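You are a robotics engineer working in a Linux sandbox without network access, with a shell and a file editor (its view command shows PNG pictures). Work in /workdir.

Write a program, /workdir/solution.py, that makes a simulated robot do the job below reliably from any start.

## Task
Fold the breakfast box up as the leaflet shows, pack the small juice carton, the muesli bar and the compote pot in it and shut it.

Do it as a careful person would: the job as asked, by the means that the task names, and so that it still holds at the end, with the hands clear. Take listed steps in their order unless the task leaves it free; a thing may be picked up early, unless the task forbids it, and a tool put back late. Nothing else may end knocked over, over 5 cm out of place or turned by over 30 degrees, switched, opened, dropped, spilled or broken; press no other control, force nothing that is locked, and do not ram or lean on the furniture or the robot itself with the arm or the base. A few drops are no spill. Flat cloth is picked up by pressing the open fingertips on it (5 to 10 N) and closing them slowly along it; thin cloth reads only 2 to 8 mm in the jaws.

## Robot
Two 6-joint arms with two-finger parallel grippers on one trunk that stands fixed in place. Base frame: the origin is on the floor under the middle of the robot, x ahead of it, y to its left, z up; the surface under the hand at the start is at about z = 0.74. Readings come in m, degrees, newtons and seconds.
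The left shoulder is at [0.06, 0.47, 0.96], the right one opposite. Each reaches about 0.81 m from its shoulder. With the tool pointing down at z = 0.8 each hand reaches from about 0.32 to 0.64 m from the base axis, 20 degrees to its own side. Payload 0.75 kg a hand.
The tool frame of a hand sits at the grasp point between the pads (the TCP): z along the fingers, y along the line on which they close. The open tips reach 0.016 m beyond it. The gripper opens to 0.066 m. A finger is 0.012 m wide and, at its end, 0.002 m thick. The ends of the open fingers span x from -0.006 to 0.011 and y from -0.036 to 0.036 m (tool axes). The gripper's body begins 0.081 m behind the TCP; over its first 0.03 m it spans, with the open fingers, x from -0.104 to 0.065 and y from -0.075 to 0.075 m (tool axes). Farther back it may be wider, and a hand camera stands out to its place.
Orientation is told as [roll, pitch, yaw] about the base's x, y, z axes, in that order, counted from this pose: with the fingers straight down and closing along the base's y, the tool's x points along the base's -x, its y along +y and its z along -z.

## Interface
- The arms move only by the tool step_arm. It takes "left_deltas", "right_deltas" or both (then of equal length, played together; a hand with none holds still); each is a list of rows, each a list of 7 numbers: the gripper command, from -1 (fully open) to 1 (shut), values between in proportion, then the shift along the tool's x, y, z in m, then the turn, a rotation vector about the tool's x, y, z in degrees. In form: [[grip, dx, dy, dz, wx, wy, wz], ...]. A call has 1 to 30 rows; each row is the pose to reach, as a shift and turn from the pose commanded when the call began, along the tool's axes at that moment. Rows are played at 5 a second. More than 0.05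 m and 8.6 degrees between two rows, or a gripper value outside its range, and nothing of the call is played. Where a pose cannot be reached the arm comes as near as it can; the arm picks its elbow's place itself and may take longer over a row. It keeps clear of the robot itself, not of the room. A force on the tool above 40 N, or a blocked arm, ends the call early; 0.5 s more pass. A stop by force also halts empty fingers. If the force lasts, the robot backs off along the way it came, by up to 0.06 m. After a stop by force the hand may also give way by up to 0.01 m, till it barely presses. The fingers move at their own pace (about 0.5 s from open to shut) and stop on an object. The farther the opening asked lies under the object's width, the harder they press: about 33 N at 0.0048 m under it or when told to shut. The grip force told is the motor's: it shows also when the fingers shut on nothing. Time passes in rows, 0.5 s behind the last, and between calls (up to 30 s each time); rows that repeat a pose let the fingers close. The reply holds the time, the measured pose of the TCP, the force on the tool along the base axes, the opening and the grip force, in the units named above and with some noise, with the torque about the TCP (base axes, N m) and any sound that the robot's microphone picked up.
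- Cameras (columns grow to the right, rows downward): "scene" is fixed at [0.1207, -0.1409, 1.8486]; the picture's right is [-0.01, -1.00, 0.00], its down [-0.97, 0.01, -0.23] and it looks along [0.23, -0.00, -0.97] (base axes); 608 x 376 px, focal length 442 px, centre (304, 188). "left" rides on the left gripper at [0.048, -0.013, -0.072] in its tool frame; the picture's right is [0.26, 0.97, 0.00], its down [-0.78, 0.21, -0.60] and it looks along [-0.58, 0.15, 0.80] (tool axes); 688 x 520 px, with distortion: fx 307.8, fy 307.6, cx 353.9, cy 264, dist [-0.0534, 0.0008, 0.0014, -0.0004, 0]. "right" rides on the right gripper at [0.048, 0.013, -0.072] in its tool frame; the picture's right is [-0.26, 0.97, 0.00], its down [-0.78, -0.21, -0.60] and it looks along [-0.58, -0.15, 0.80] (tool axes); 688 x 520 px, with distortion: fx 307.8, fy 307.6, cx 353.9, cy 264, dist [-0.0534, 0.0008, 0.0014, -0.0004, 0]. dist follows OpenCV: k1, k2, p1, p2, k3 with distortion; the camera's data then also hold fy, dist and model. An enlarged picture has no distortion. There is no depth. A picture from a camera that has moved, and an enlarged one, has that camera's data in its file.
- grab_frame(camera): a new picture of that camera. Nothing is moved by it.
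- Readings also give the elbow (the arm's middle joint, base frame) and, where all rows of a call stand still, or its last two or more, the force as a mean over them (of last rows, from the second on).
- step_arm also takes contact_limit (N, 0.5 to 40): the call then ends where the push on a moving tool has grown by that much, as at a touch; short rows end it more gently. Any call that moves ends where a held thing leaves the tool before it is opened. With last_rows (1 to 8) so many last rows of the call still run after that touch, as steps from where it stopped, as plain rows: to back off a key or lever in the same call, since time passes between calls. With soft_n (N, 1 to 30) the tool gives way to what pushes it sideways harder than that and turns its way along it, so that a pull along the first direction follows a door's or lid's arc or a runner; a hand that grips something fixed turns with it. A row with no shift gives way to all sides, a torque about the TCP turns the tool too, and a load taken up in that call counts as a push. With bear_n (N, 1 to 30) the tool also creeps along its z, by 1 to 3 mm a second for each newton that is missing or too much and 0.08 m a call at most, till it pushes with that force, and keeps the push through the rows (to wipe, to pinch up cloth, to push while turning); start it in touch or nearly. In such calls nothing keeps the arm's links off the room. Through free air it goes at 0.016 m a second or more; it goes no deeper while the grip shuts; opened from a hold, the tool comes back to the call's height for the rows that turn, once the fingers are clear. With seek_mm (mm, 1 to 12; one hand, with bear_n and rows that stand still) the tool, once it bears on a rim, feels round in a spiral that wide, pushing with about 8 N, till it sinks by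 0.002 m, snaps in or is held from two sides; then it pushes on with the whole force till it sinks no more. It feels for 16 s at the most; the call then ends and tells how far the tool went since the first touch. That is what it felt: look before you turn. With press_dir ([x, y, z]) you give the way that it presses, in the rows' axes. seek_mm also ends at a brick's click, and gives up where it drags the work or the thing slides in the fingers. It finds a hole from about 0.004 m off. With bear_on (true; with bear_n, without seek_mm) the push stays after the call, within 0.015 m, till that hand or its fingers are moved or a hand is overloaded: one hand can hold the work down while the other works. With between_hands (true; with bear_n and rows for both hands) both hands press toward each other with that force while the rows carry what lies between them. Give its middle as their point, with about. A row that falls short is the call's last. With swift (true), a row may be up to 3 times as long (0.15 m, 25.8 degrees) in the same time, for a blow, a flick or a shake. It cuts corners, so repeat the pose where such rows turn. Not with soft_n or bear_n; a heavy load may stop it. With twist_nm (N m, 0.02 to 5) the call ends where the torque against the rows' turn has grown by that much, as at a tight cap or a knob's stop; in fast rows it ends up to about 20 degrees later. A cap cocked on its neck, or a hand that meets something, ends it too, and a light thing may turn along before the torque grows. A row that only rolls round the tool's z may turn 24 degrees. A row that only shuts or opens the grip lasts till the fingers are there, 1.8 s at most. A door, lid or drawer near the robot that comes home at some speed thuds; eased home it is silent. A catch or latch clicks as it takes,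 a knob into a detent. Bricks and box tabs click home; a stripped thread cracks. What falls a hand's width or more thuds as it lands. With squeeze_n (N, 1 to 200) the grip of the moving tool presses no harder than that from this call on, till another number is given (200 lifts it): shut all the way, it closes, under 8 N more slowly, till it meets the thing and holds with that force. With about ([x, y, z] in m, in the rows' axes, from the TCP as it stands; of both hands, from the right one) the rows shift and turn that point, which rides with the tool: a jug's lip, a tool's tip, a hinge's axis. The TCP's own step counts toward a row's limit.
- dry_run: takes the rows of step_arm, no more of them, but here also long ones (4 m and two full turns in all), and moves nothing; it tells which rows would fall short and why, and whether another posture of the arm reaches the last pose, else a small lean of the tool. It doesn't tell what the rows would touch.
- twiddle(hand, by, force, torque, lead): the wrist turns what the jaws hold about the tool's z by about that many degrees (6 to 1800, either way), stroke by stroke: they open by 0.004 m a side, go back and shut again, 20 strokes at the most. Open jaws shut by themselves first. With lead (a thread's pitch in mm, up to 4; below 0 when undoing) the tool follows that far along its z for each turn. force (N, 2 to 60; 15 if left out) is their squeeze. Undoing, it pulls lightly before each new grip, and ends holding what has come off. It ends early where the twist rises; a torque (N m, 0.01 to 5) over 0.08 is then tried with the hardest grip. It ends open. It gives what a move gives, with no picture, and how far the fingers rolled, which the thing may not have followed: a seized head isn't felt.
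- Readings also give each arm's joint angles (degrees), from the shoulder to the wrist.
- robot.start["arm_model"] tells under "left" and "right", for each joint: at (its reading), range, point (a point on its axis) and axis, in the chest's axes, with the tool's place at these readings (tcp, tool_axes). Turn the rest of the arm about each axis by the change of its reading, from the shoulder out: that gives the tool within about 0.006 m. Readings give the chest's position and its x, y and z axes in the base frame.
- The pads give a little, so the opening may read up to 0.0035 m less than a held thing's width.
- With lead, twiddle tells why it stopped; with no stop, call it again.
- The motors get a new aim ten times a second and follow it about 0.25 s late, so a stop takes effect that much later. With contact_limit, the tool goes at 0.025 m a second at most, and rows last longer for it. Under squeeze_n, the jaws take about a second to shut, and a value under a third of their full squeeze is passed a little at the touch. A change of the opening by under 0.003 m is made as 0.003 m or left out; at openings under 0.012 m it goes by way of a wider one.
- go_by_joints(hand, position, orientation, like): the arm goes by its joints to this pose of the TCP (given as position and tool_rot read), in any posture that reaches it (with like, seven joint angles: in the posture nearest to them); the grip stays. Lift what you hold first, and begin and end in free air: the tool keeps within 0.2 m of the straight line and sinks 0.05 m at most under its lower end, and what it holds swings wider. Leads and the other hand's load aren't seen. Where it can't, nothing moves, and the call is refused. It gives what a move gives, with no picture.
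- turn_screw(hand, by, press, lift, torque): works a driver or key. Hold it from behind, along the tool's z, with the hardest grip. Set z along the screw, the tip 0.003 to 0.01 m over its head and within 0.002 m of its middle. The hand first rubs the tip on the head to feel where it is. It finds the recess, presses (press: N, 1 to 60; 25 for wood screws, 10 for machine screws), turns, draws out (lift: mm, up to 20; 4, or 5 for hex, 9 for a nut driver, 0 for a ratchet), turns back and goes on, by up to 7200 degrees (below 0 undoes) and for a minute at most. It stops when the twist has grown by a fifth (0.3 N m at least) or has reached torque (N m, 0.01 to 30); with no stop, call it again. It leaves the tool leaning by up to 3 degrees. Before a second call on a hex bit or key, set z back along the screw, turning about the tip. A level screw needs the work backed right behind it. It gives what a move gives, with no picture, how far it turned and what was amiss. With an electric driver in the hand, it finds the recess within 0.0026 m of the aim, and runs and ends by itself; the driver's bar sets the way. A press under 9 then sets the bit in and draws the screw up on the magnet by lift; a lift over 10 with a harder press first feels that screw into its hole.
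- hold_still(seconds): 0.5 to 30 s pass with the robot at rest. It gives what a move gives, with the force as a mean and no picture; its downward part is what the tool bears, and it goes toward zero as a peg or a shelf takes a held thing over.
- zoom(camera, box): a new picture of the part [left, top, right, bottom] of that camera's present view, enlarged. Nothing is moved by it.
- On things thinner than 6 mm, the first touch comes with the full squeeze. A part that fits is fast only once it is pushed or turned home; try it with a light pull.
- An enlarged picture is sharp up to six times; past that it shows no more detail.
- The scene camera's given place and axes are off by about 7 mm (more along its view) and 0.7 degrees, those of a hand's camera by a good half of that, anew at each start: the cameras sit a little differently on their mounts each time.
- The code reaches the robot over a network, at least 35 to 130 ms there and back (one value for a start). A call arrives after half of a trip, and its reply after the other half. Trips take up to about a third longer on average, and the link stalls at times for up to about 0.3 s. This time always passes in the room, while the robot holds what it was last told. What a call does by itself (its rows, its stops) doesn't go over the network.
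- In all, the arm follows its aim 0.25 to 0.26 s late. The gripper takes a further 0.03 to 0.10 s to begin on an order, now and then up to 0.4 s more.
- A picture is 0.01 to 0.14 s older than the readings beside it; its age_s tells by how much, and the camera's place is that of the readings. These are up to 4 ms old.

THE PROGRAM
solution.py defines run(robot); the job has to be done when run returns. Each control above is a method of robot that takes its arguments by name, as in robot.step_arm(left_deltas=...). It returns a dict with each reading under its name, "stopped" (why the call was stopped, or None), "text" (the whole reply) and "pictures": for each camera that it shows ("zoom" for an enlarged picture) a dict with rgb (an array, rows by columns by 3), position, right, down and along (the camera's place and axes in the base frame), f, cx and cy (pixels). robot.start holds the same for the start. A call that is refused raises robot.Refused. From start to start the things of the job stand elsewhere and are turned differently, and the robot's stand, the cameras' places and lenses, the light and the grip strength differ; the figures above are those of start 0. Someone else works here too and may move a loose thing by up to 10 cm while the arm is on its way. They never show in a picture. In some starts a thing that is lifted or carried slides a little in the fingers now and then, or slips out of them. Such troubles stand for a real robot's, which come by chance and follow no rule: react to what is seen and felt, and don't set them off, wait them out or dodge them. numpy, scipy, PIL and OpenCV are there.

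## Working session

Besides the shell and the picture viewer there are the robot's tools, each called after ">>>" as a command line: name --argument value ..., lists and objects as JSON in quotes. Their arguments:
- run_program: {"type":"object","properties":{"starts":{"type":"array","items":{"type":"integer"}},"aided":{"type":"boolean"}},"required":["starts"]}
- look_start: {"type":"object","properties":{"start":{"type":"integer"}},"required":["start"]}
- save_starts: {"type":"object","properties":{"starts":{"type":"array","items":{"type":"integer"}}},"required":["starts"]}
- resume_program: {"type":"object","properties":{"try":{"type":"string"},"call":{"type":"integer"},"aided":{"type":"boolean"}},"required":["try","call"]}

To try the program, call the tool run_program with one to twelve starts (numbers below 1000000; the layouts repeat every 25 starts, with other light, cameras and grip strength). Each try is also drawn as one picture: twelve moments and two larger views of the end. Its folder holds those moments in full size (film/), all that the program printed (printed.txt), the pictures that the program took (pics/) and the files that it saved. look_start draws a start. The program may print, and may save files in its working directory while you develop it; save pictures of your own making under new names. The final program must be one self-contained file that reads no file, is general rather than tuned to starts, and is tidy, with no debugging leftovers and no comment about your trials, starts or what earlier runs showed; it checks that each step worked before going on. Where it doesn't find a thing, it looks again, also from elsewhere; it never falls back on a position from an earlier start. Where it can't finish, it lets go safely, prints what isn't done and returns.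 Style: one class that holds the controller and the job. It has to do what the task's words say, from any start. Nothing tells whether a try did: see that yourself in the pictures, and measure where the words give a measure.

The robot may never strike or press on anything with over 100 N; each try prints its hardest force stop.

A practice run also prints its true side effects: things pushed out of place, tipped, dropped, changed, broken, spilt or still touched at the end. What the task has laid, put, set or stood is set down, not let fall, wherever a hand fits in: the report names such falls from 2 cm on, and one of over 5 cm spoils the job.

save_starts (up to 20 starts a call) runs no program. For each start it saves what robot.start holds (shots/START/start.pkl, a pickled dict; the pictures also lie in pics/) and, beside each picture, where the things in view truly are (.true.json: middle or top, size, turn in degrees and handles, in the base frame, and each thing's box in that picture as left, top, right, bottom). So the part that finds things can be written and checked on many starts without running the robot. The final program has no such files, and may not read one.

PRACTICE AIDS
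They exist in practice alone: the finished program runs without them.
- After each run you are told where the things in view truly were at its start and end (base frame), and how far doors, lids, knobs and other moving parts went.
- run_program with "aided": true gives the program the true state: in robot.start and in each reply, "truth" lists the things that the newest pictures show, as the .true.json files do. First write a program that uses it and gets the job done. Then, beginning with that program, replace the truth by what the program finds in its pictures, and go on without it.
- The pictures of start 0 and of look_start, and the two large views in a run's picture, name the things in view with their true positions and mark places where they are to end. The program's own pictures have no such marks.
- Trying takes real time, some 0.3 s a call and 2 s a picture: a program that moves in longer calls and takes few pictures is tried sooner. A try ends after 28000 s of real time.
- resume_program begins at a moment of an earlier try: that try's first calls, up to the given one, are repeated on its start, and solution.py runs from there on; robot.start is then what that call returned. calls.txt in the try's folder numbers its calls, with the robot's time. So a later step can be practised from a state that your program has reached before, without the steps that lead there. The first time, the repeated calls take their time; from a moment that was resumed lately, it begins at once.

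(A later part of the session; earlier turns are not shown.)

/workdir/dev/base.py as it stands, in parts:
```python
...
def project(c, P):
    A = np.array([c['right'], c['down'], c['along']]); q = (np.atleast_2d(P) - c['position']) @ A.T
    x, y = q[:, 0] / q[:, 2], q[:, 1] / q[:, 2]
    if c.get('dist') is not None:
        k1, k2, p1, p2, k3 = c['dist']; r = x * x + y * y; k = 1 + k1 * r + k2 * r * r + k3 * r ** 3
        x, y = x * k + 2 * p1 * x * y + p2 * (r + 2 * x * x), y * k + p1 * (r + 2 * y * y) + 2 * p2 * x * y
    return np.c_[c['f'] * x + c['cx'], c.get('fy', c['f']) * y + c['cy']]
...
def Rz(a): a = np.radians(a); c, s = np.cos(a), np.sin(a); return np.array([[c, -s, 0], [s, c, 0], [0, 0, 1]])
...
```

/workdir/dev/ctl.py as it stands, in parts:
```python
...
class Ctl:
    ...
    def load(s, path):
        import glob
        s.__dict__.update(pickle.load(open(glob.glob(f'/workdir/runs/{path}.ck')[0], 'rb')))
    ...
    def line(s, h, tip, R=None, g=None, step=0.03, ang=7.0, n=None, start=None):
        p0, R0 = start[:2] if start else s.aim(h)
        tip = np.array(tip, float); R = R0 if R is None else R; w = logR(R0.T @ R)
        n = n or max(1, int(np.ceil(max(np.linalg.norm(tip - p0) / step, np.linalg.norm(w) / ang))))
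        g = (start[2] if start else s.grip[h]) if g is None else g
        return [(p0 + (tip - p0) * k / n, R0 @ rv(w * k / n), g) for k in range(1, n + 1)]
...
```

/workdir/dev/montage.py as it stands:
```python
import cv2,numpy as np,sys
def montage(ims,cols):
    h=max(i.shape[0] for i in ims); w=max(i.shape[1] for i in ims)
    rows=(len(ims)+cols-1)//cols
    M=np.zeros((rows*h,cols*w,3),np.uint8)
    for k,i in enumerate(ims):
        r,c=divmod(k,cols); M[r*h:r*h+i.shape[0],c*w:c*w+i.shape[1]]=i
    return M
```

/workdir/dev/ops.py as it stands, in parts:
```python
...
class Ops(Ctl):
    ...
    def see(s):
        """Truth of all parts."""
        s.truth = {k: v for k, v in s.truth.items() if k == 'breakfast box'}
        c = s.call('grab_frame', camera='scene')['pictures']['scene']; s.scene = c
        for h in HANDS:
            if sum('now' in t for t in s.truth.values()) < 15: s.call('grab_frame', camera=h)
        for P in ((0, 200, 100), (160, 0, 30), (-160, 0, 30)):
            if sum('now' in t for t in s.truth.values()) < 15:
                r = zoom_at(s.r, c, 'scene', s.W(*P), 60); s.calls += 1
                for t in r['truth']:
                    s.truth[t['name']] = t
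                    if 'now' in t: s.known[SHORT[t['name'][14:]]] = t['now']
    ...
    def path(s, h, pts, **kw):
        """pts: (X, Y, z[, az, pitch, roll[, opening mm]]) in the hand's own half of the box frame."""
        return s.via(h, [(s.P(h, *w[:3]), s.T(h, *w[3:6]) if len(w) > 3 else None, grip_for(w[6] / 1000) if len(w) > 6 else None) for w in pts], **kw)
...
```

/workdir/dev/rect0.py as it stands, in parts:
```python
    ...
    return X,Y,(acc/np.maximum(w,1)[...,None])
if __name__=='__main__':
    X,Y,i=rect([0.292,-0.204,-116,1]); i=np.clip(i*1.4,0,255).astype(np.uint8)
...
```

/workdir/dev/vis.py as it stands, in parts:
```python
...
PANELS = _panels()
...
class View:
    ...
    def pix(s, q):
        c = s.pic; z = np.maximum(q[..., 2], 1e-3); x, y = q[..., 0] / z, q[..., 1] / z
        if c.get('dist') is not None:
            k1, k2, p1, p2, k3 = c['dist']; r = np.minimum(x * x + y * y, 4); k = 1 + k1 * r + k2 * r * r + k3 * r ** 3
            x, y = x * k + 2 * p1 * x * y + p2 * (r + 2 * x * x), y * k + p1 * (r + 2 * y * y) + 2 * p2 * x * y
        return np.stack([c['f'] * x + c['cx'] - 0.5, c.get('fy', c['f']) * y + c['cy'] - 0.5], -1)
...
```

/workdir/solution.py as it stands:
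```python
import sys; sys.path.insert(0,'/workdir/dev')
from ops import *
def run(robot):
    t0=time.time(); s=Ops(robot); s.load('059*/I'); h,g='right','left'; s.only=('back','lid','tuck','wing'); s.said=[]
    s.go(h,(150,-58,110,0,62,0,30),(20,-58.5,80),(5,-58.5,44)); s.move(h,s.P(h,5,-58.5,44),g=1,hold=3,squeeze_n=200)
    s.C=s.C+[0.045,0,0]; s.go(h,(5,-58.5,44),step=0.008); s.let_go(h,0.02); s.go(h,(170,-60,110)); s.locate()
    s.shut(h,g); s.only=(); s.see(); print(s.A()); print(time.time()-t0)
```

View /workdir/dev/a.png

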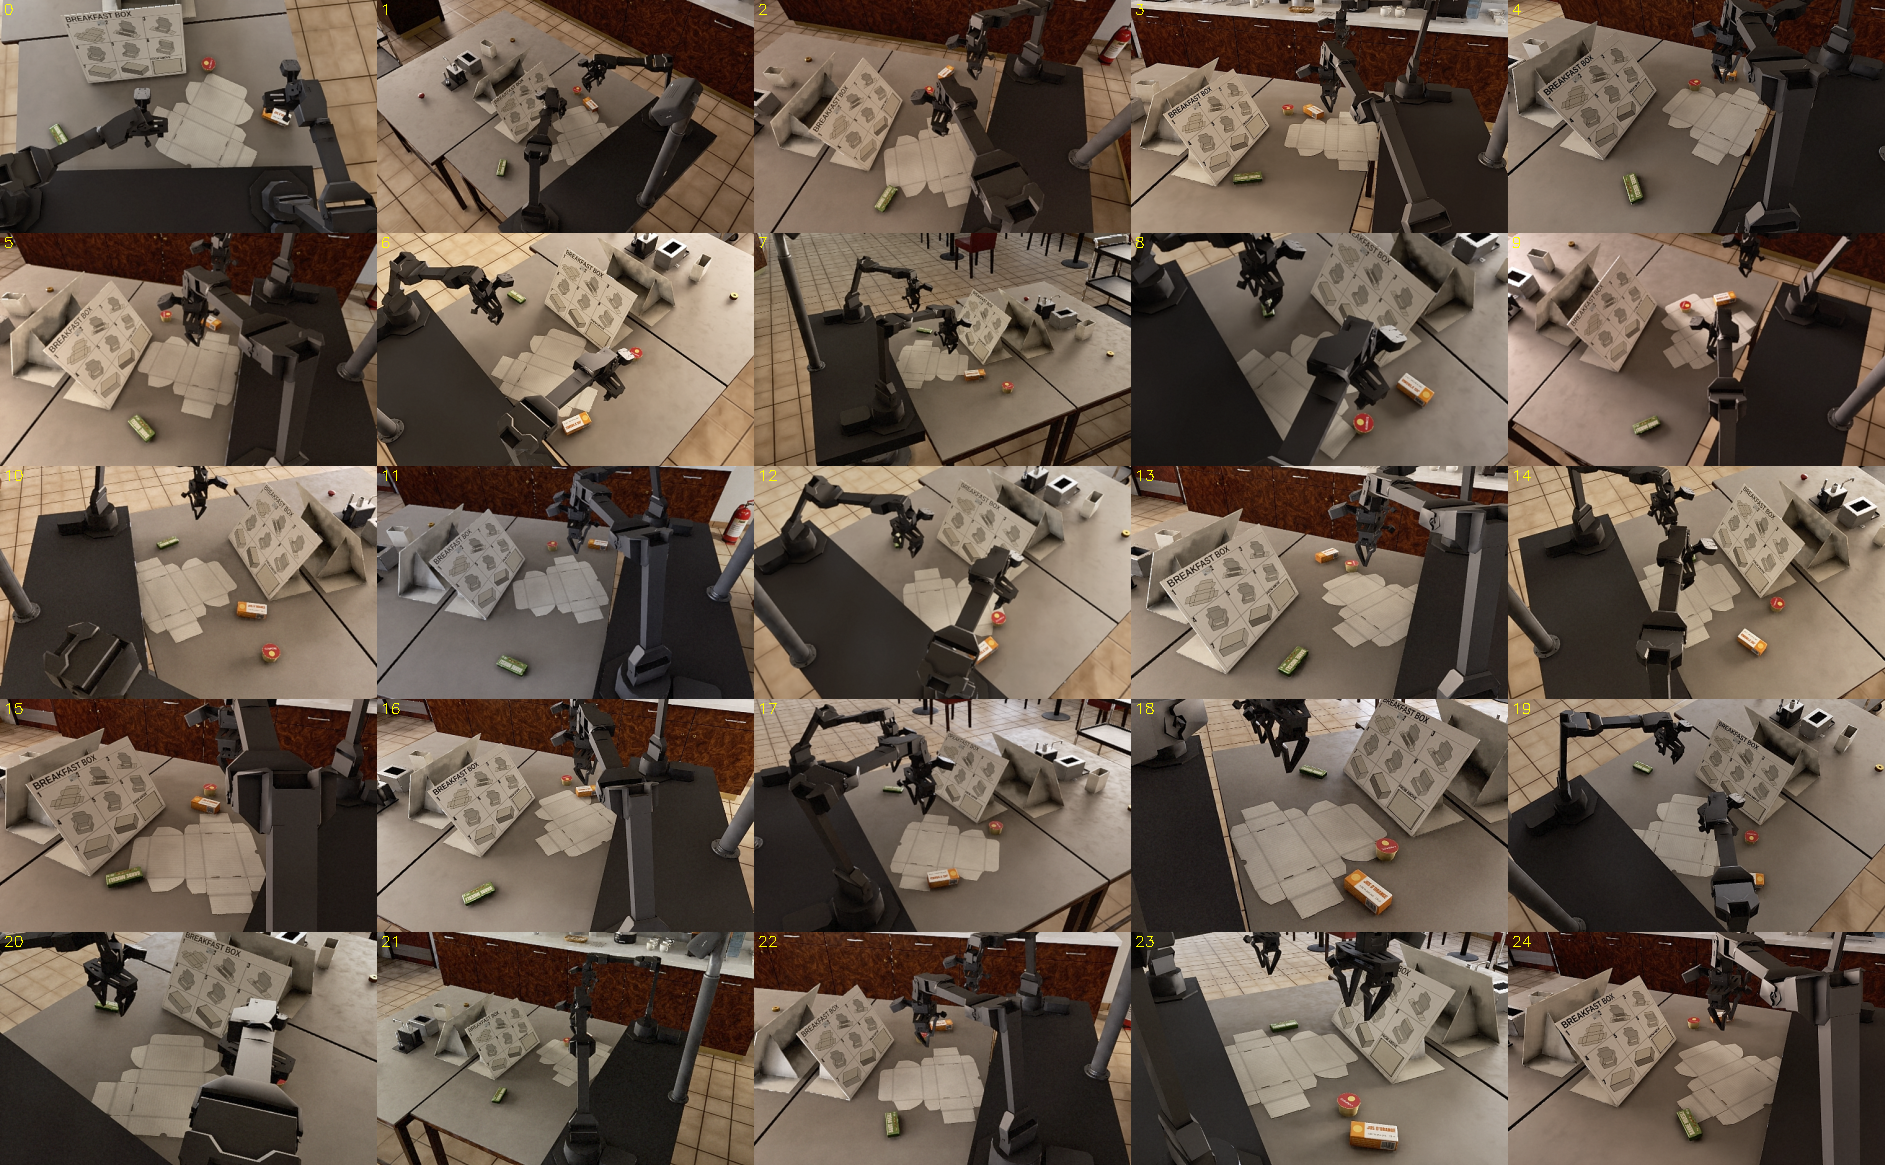

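```bash
cd /workdir && python - <<'E'
import sys,glob,os; sys.path.insert(0,'dev')
from montage import *
fs=[]
for r in ('038_start10','038_start18','041_start14','053_start14','059_start14'):
    f=[x for x in sorted(glob.glob(f'runs/{r}/pics/*left.png')+glob.glob(f'runs/{r}/pics/*right.png')) if not os.path.basename(x).startswith('000')]
    print(r,len(f)); fs+= f[-4::3] if r.startswith('038') else f[:3] if r[:3]!='053' else f[-2:]
ims=[]
for f in fs[:12]:
    i=cv2.imread(f); i=cv2.resize((255*(i/255.)**0.7).astype(np.uint8),None,fx=0.6,fy=0.6,interpolation=cv2.INTER_AREA); cv2.putText(i,f[5:8]+os.path.basename(f),(3,14),0,0.5,(0,255,255),1); ims.append(i)
cv2.imwrite('dev/a.png',montage(ims,4))
E
```

```text
038_start10 20
038_start18 20
041_start14 72
053_start14 8
059_start14 8
```

View /workdir/dev/a.png

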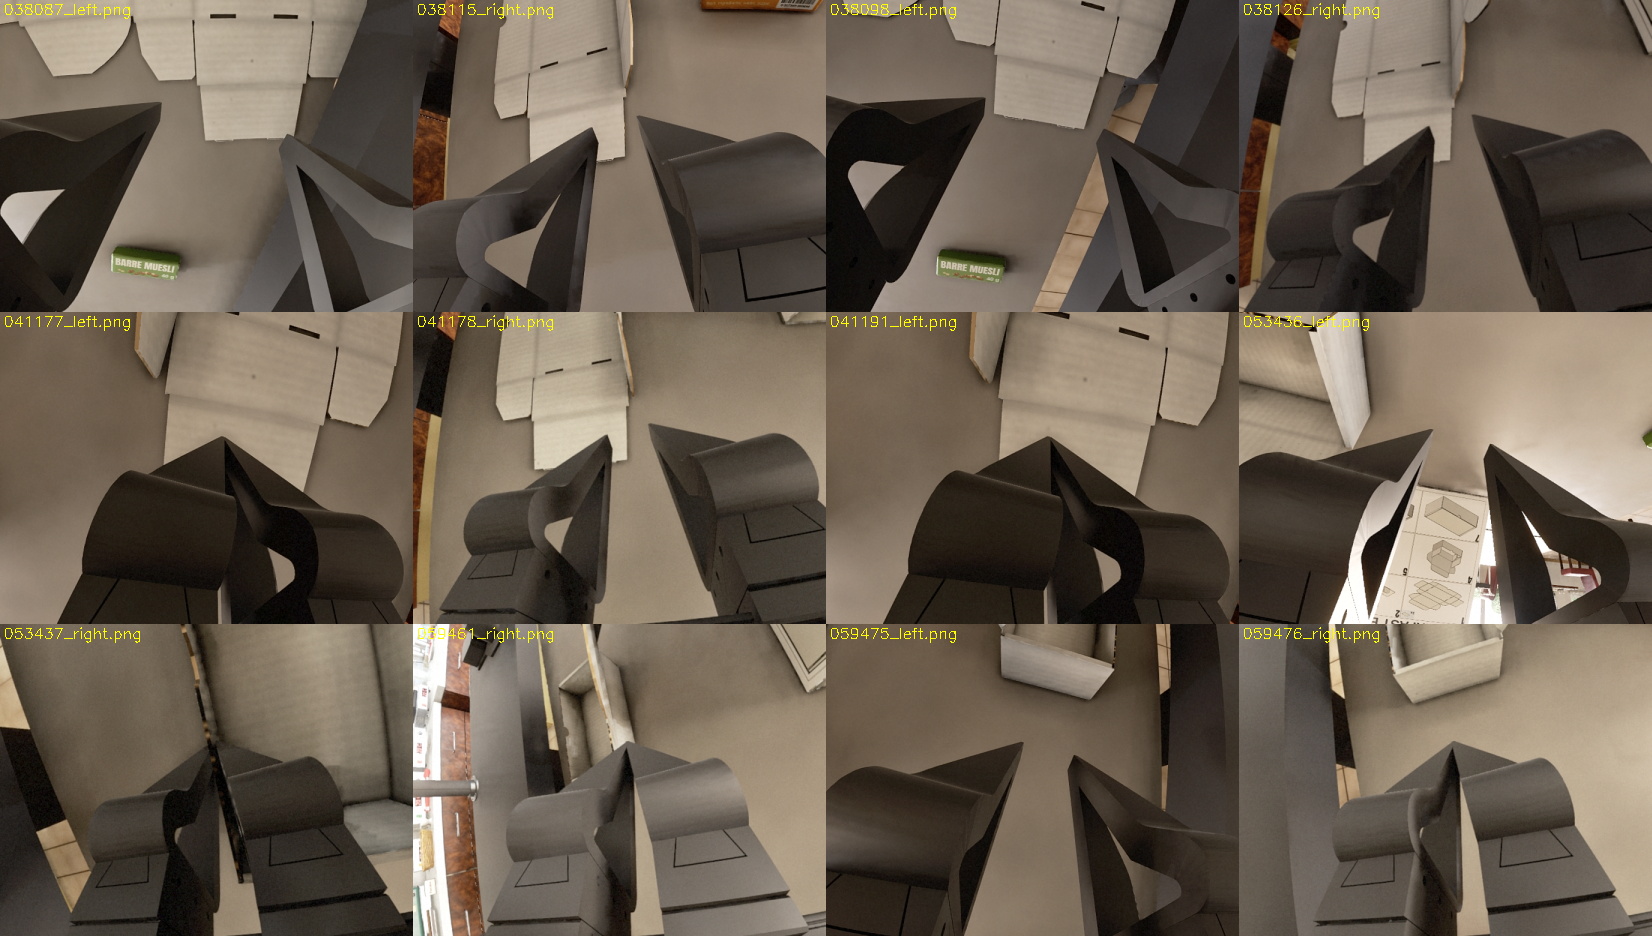

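```bash
cd /workdir && cat > dev/lay.py <<'E'
import json,glob,sys; sys.path.insert(0,'/workdir/dev')
from vis import *
from montage import montage
LAY=[]
for k in range(25):
    T_={}
    for f in glob.glob(f'/workdir/shots/{k}/pics/*.true.json'):
        d=json.load(open(f)); d=d['things'] if isinstance(d,dict) else d
        for t in d: T_[t['name']]=t
    LAY.append(T_)
if __name__=='__main__':
    ims=[]
    for k,T_ in enumerate(LAY):
        im=np.full((230,360,3),70,np.uint8); px=lambda P:np.c_[180-np.array(P)[:,1]*300,255-np.array(P)[:,0]*300].round().astype(np.int32)
        b=T_['breakfast box']
        for n in PANELS: cv2.fillPoly(im,[px(PANELS[n][3]@Rz(b['yaw']).T+b['centre'])],(170,200,210))
        for n,c in (('small juice carton',(0,140,255)),('muesli bar',(0,200,0)),('compote pot',(0,0,255)),('leaflet',(255,200,100))):
            t=T_.get(n)
            if not t: continue
            V=np.array([[-1,-1,0],[1,-1,0],[1,1,0],[-1,1,0]])*np.array(t['size'])/2
            if 'pot' in n: cv2.circle(im,tuple(px([t['centre']])[0]),9,c,-1)
            else: cv2.fillPoly(im,[px(V@Rz(t['yaw']).T+t['centre'])],c)
        for y in (-.47,.47): cv2.circle(im,tuple(px([[.06,y]])[0]),177,(120,120,120),1)
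        cv2.line(im,*map(tuple,px([[.172,-1],[.172,1]])),(0,0,0),1); cv2.putText(im,str(k),(3,14),0,0.5,(0,255,255),1); im[:,0]=0; im[0]=0; ims.append(im)
        t=T_.get('leaflet'); print(k,t and (t['centre'][:2],t['yaw']),end='; ')
    cv2.imwrite('/workdir/dev/a.png',montage(ims,5))
E
python dev/lay.py
```

```text
0 None; 1 None; 2 None; 3 None; 4 None; 5 None; 6 None; 7 None; 8 None; 9 None; 10 ([0.741, 0.178], -84.0); 11 None; 12 None; 13 None; 14 None; 15 None; 16 None; 17 None; 18 None; 19 None; 20 None; 21 None; 22 None; 23 None; 24 None; 
```

View /workdir/dev/a.png

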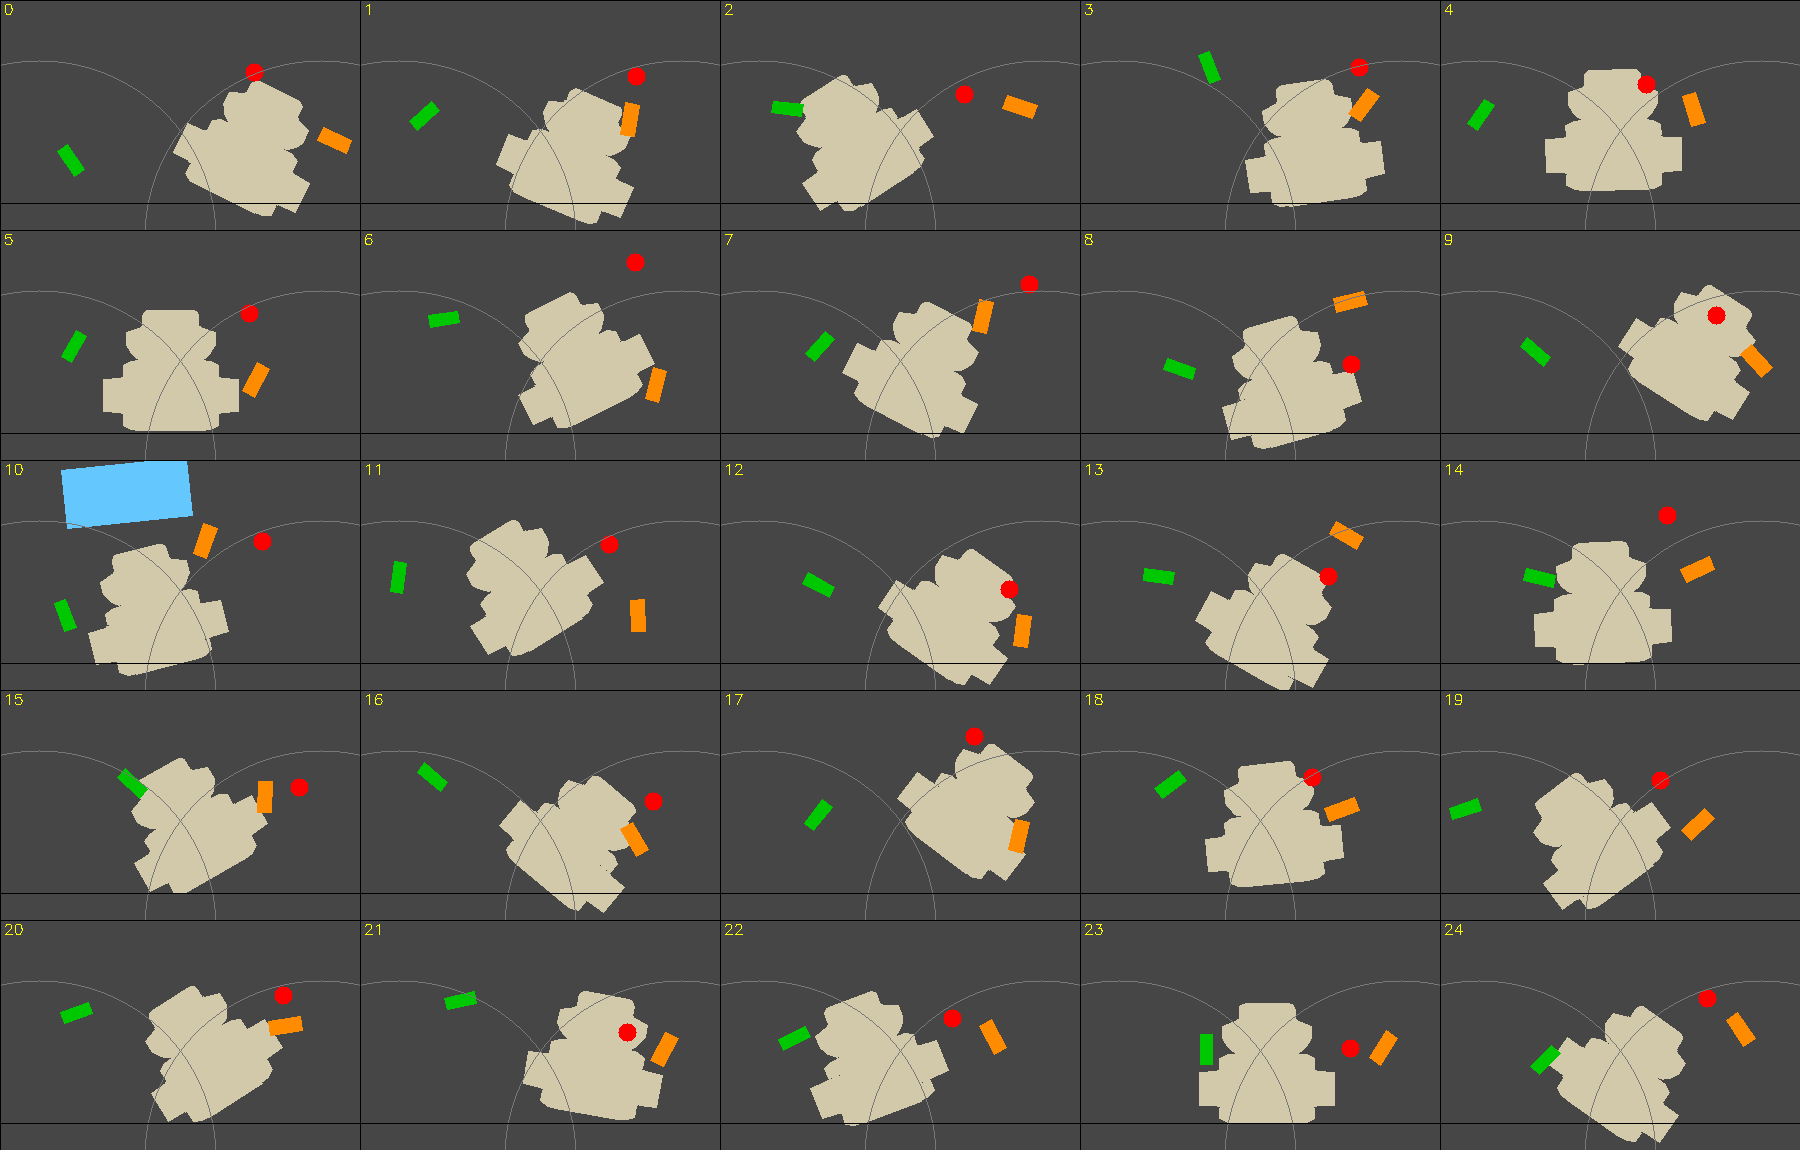

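```bash
cd /workdir && python - <<'E'
import sys; sys.path.insert(0,'dev')
from vis import *; from montage import *
import pickle
ims=[]
for k in range(25):
    d=pickle.load(open(f'shots/{k}/start.pkl','rb')); v=View(d['pictures']['scene'])
    u,w=np.meshgrid(np.arange(360),np.arange(200)); P=np.stack([(225-w)/260,(180-u)/260,0*u+0.74],-1)
    uv=v.pix((P-v.pos)@v.R).astype(np.float32); im=cv2.remap(v.rgb[:,:,::-1].copy(),uv[...,0],uv[...,1],1); im=(255*(im/255.)**0.7).astype(np.uint8)
    for x in (0.2,0.56): cv2.line(im,(0,int(225-x*260)),(360,int(225-x*260)),(255,255,0),1)
    for y in (-.5,0,.5): cv2.line(im,(int(180-y*260),0),(int(180-y*260),200),(255,255,0),1)
    cv2.putText(im,str(k),(3,14),0,0.5,(0,255,255),1); im[:,0]=0; ims.append(im)
cv2.imwrite('dev/a.png',montage(ims,5))
E
```

```text
(no output)
```

View /workdir/dev/a.png

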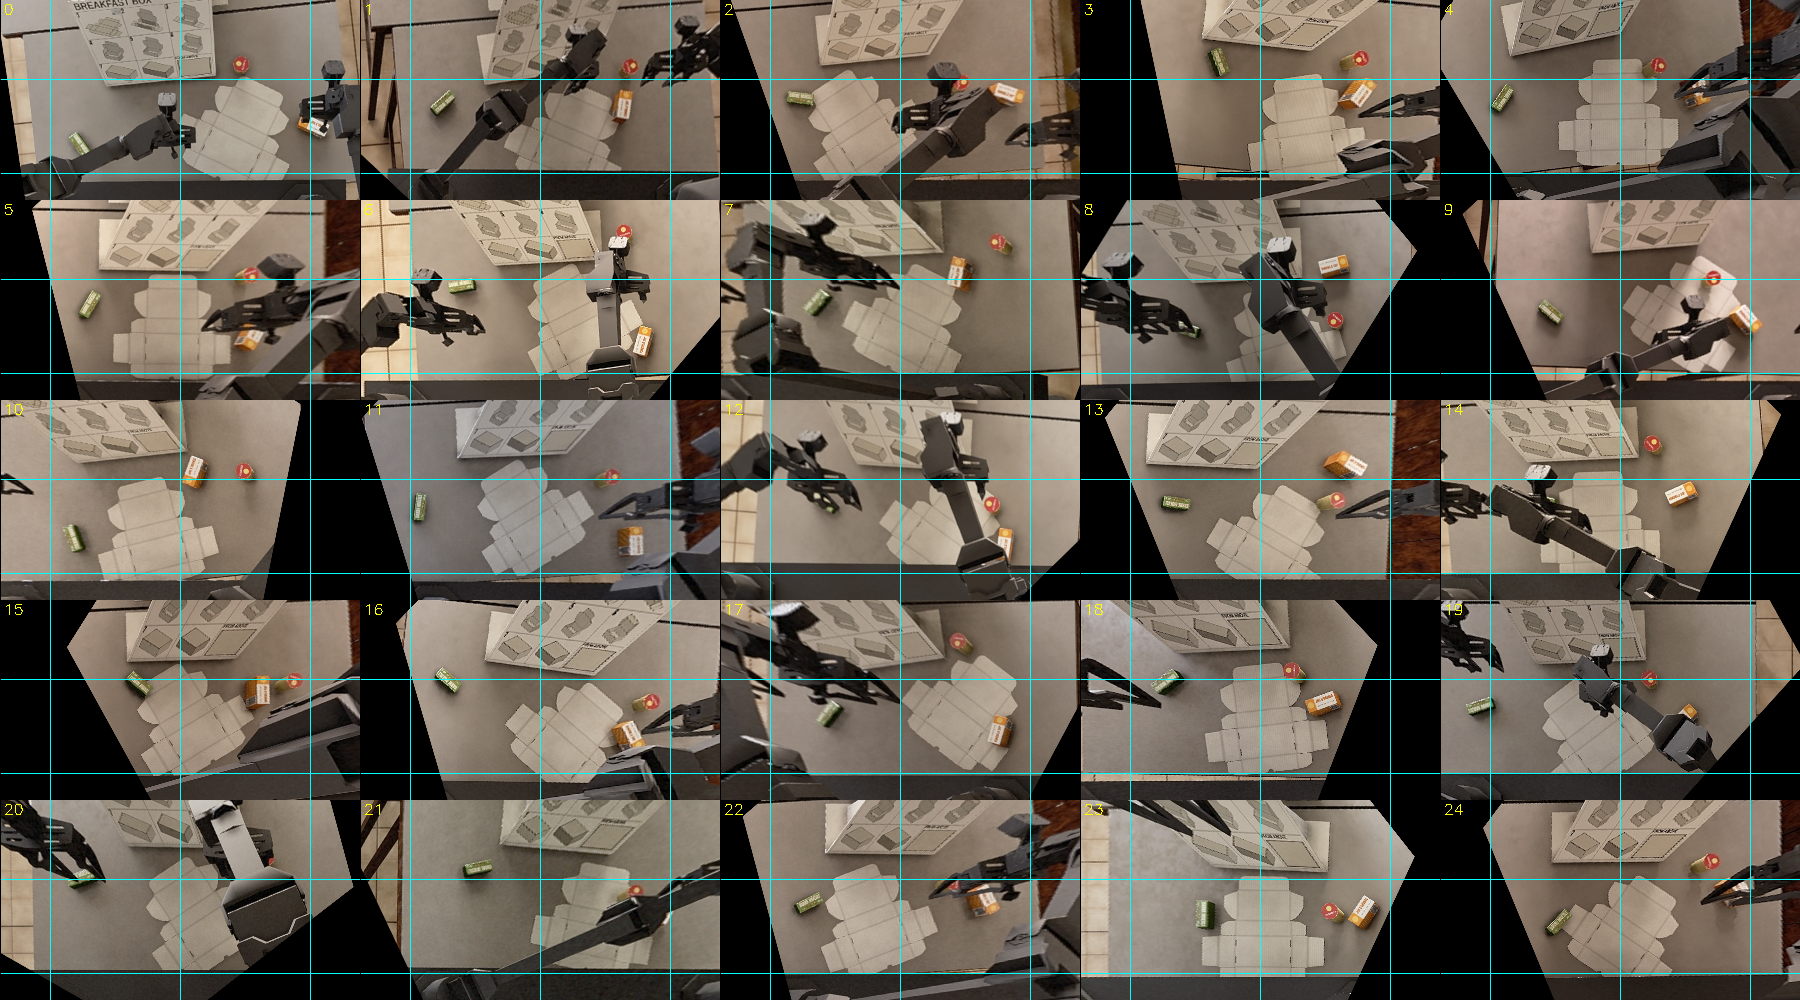

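```bash
cd /workdir && for k in 10 18 22; do echo == $k; grep -v "^calib\|^ " runs/038_start$k/printed.txt | cut -c1-210 | head -32; done; python - <<'E'
import pickle
d=pickle.load(open('/workdir/shots/3/start.pkl','rb')); print({k:v for k,v in d['pictures']['scene'].items() if k!='rgb'}); print([k for k in d])
for k in range(0,25,2):
    d=pickle.load(open(f'/workdir/shots/{k}/start.pkl','rb')); print(k,d['left_position'],d['right_position'],d['chest position'],end=' | ')
E
```

```text
== 10
box [  0.277    0.0728 -76.0218] tilt 0 {}
carry right out of reach [ 0.5866 -0.0841  0.87  ]
grip compote pot 0 0.0515 6.9
grip muesli bar 0 0.0422 0.1
STOPPED stopped in row 1 (left hand): the force on the tool passed its limit at 40 N (the readings are from after the stop); the commanded pose is now the measured one
drag err [ 0.2  0.4 -0. ] 0.0
box [  0.2931   0.0109 -75.3864] tilt 0 {}
pry 30.9 0.0531 9.1 to 36 0.0521 7.0 {'Rbear': 34} -> {'Rbear': 11}
box [  0.2922   0.0091 -74.6541] tilt 0 {'Rbear': 11}
80 {'back': 75, 'Rbear': 16}
148 {'back': 145, 'Rbear': -22}
88 {'back': 87, 'Rbear': -5, 'Rout': 1, 'Rfear': 1}
box [  0.3859  -0.0199 -87.8094] tilt 0 {'back': 68, 'Rfear': 1}
Traceback (most recent call last):
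AttributeError: Can't get local object 'run.<locals>.<lambda>'
== 18
box [  0.323   -0.0473 -83.8466] tilt 0 {}
grip small juice carton 0 0.0461 3.6
grip compote pot 0 0.0527 5.4
grip muesli bar 0 0.045 0.1
drag err [ 0.9 -3.3 -0. ] 0.4
drag err [ 1.1 -3.7 -0. ] 0.4
STOPPED stopped in row 1 (left hand): the force on the tool passed its limit at 40 N (the readings are from after the stop); the commanded pose is now the measured one
drag err [-0.3 -0.6 -0. ] -0.2
box [  0.2928  -0.0089 -86.9893] tilt 0 {}
STOPPED stopped in row 2 (right hand): the force on the tool passed its limit at 45 N (the readings are from after the stop); the commanded pose is now the measured one
pry 31.0 0.0552 16.4 to 44 0.0518 10.1 {'Rbear': 43} -> {'Rbear': 17}
box [  0.2937  -0.0119 -86.2725] tilt 0 {'Rbear': 17}
80 {'Rbear': 27, 'back': 59}
148 {'Rbear': -23, 'Lfear': 1, 'back': 144}
88 {'Rbear': -9, 'Lfear': 1, 'back': 87}
box [  0.4041  -0.009  -91.3975] tilt 0 {'Lbear': -1, 'Lfear': 1, 'back': 67, 'front': 1}
Traceback (most recent call last):
AttributeError: Can't get local object 'run.<locals>.<lambda>'
== 22
box [  0.3201   0.07   -69.2703] tilt 0 {}
grip small juice carton 0 0.0454 6.6
grip compote pot 0 0.0521 8.7
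grip muesli bar 0 0.0451 0.0
drag err [-9.3 -5.5 -0. ] -2.3
drag err [-5.9 -1.3 -0. ] -0.8
drag err [ 5.2  3.1 -0. ] 1.1
box [  0.2981  -0.0088 -75.009 ] tilt 0 {}
STOPPED stopped in row 1 (right hand): the force on the tool passed its limit at 40 N (the readings are from after the stop); the commanded pose is now the measured one
pry 22.8 0.0505 2.9 to 40 0.0486 0.1 {} -> {}
box [  0.3018   0.0049 -75.9117] tilt 0 {}
STOPPED stopped in row 1 (left hand): the force on the tool passed its limit at 40 N (the readings are from after the stop); the commanded pose is now the measured one
80 {}
148 {}
88 {}
box [  0.3019   0.0041 -76.0502] tilt 0 {}
Traceback (most recent call last):
AttributeError: Can't get local object 'run.<locals>.<lambda>'
{'position': array([0.1914, 0.98  , 1.5079]), 'right': array([-0.9786, -0.2057,  0.    ]), 'down': array([-0.1025,  0.4878, -0.8669]), 'along': array([ 0.1783, -0.8484, -0.4985]), 'f': 516.5, 'cx': 304.0, 'cy': 188.0, 'age_s': 0.093}
['stopped', 'text', 'time', 'left_position', 'left_tool_rot', 'left_wrist_force', 'left_torque', 'left_width', 'left_grasp_force', 'left_joint angles', 'left_elbow', 'right_position', 'right_tool_rot', 'right_wrist_force', 'right_torque', 'right_width', 'right_grasp_force', 'right_joint angles', 'right_elbow', 'chest position', 'chest axes', 'pictures', 'arm_model']
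0 [0.287, -0.0176, 0.9429] [0.3487, -0.4432, 1.0031] [0.0002, -0.0001, 0.96] | 2 [0.3214, 0.1461, 1.0185] [0.273, -0.0933, 1.0694] [-0.0, -0.0001, 0.9601] | 4 [0.3259, 0.1363, 1.0383] [0.2778, -0.0755, 0.9447] [-0.0001, -0.0001, 0.9601] | 6 [0.2871, 0.0265, 1.0723] [0.4016, -0.4164, 0.99] [0.0001, 0.0, 0.9601] | 8 [0.2879, 0.0088, 1.0675] [0.3234, -0.303, 1.0508] [0.0, -0.0, 0.9601] | 10 [0.4403, 0.2623, 0.9846] [0.3499, -0.6875, 1.0122] [0.0002, 0.0001, 0.96] | 12 [0.2876, -0.008, 1.0012] [0.2831, -0.3828, 1.0643] [-0.0001, 0.0, 0.9599] | 14 [0.3174, 0.1546, 1.0667] [0.2735, -0.0913, 1.0654] [0.0, -0.0, 0.9601] | 16 [0.2862, 0.0303, 1.0583] [0.3906, -0.2436, 1.0549] [-0.0002, 0.0001, 0.96] | 18 [0.3293, 0.1271, 1.0003] [0.3183, -0.1522, 1.066] [0.0, -0.0001, 0.9601] | 20 [0.3494, 0.0423, 1.012] [0.3726, -0.3474, 0.9766] [-0.0, 0.0001, 0.9599] | 22 [0.3782, 0.1744, 0.9971] [0.2772, -0.0784, 1.0536] [-0.0, -0.0, 0.96] | 24 [0.3412, 0.0865, 1.0139] [0.367, -0.2654, 0.9986] [0.0001, -0.0001, 0.9599] | 
```

```bash
cd /workdir
python - <<'E'
import sys,glob,os,json; sys.path.insert(0,'dev')
from montage import *
ims=[]
for n in ('small juice carton','muesli bar','compote pot'):
    c=[]
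    for f in sorted(glob.glob('shots/*/pics/000_[lr]*.true.json')):
        d=json.load(open(f)); d=d['things'] if isinstance(d,dict) else d
        for t in d:
            if t['name']==n:
                b=[v for k,v in t.items() if 'box' in k][0]; c.append(((b[2]-b[0])*(b[3]-b[1]),f,b))
    c.sort(reverse=True); print(n,len(c))
    for a,f,b in (c*6)[:6]:
        i=cv2.imread(f.replace('.true.json','.png')); i=cv2.getRectSubPix(i,(150,150),((b[0]+b[2])/2,(b[1]+b[3])/2)); ims.append(cv2.resize(i,None,fx=1.7,fy=1.7))
for f in sorted(glob.glob('runs/059*/pics/*t.png'))[3:6]:
    i=cv2.imread(f); ims.append(cv2.resize(i[:400,150:550],(255,255)))
cv2.imwrite('dev/a.png',montage(ims,6))
E
```

```text
Traceback (most recent call last):
  File "<stdin>", line 10, in <module>
IndexError: list index out of range
```

View /workdir/dev/a.png

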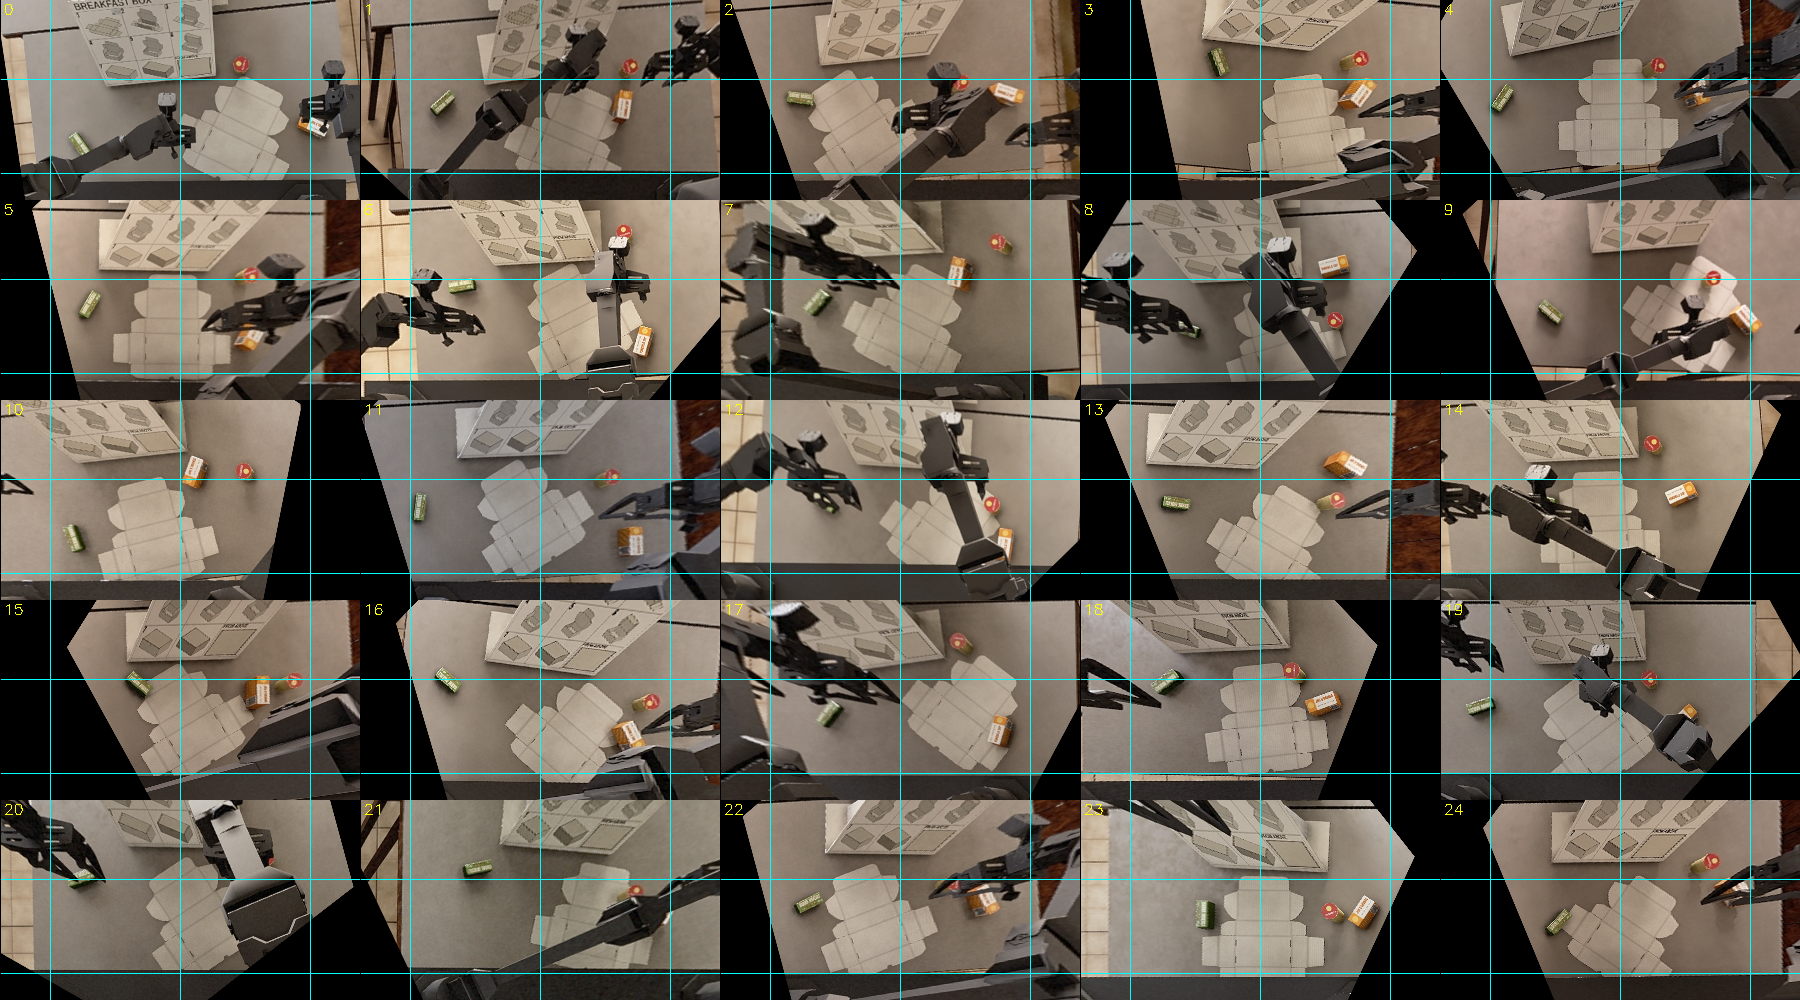

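```bash
cd /workdir && python - <<'E'
import sys,glob,os,json; sys.path.insert(0,'dev')
from montage import *
ims=[]
for n in ('small juice carton','muesli bar','compote pot'):
    c=[]
    for f in sorted(glob.glob('shots/*/pics/000_[lr]*.true.json')):
        d=json.load(open(f)); d=d['things'] if isinstance(d,dict) else d
        for t in d:
            if t['name']==n:
                b=[v for k,v in t.items() if isinstance(v,list) and len(v)==4][0]; c.append(((b[2]-b[0])*(b[3]-b[1]),f,b))
    c.sort(reverse=True); print(n,len(c))
    for a,f,b in (c*6)[:6]:
        i=cv2.imread(f.replace('.true.json','.png')); i=cv2.getRectSubPix(i,(150,150),((b[0]+b[2])/2,(b[1]+b[3])/2)); ims.append(cv2.resize(i,None,fx=1.7,fy=1.7))
for f in sorted(glob.glob('runs/059*/pics/*t.png'))[3:9]:
    i=cv2.imread(f); ims.append(cv2.resize(i[:400,150:550],(255,255)))
cv2.imwrite('dev/a.png',montage(ims,6))
E
```

```text
Traceback (most recent call last):
  File "<stdin>", line 10, in <module>
IndexError: list index out of range
```

```bash
cd /workdir && head -c 600 shots/0/pics/000_right.true.json; echo; python - <<'E'
import sys,glob,os,json,pickle; sys.path.insert(0,'dev')
from montage import *; from lay import LAY; from base import *
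ims=[]
for n in ('small juice carton','muesli bar','compote pot'):
    c=[]
    for k in range(25):
        d=pickle.load(open(f'shots/{k}/start.pkl','rb'))
        for h in ('left','right'):
            p=d['pictures'][h]; P=np.array(LAY[k][n]['centre']); u=project(p,P)[0]; z=(P-p['position'])@p['along']
            if z>0.05 and 30<u[0]<650 and 30<u[1]<260: c.append((z,k,p['rgb'],u))
    c.sort(key=lambda x:x[0]); print(n,len(c))
    for z,k,i,u in (c*6)[:6]: ims.append(cv2.resize(cv2.getRectSubPix(i[:,:,::-1].copy(),(170,170),tuple(u)),(255,255)))
for f in sorted(glob.glob('runs/059*/pics/*t.png'))[3:9]:
    i=cv2.imread(f); ims.append(cv2.resize(i[:400,150:550],(255,255)))
cv2.imwrite('dev/a.png',montage(ims,6))
E
```

```text
{"time_s": 0.0, "things": [{"name": "breakfast box", "centre": [0.292, -0.204, 0.741], "size": [0.211, 0.117, 0.002], "yaw": -116.0, "tilt": 0, "foot_top_z": [0.74, 0.742], "box": [455, -28, 703, 82]}, {"name": "small juice carton", "centre": [0.383, -0.514, 0.756], "size": [0.105, 0.047, 0.033], "yaw": -114.0, "tilt": 0, "foot_top_z": [0.74, 0.773], "box": [223, 125, 336, 196]}, {"name": "breakfast box inside", "top": [0.295, -0.206, 0.742], "size": [0.172, 0.091], "yaw": -116.0}, {"name": "muesli bar", "centre": [0.317, 0.365, 0.749], "size": [0.1, 0.04, 0.018], "yaw": -145.0, "tilt": 0, "fo
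small juice carton 21
muesli bar 12
compote pot 14
```

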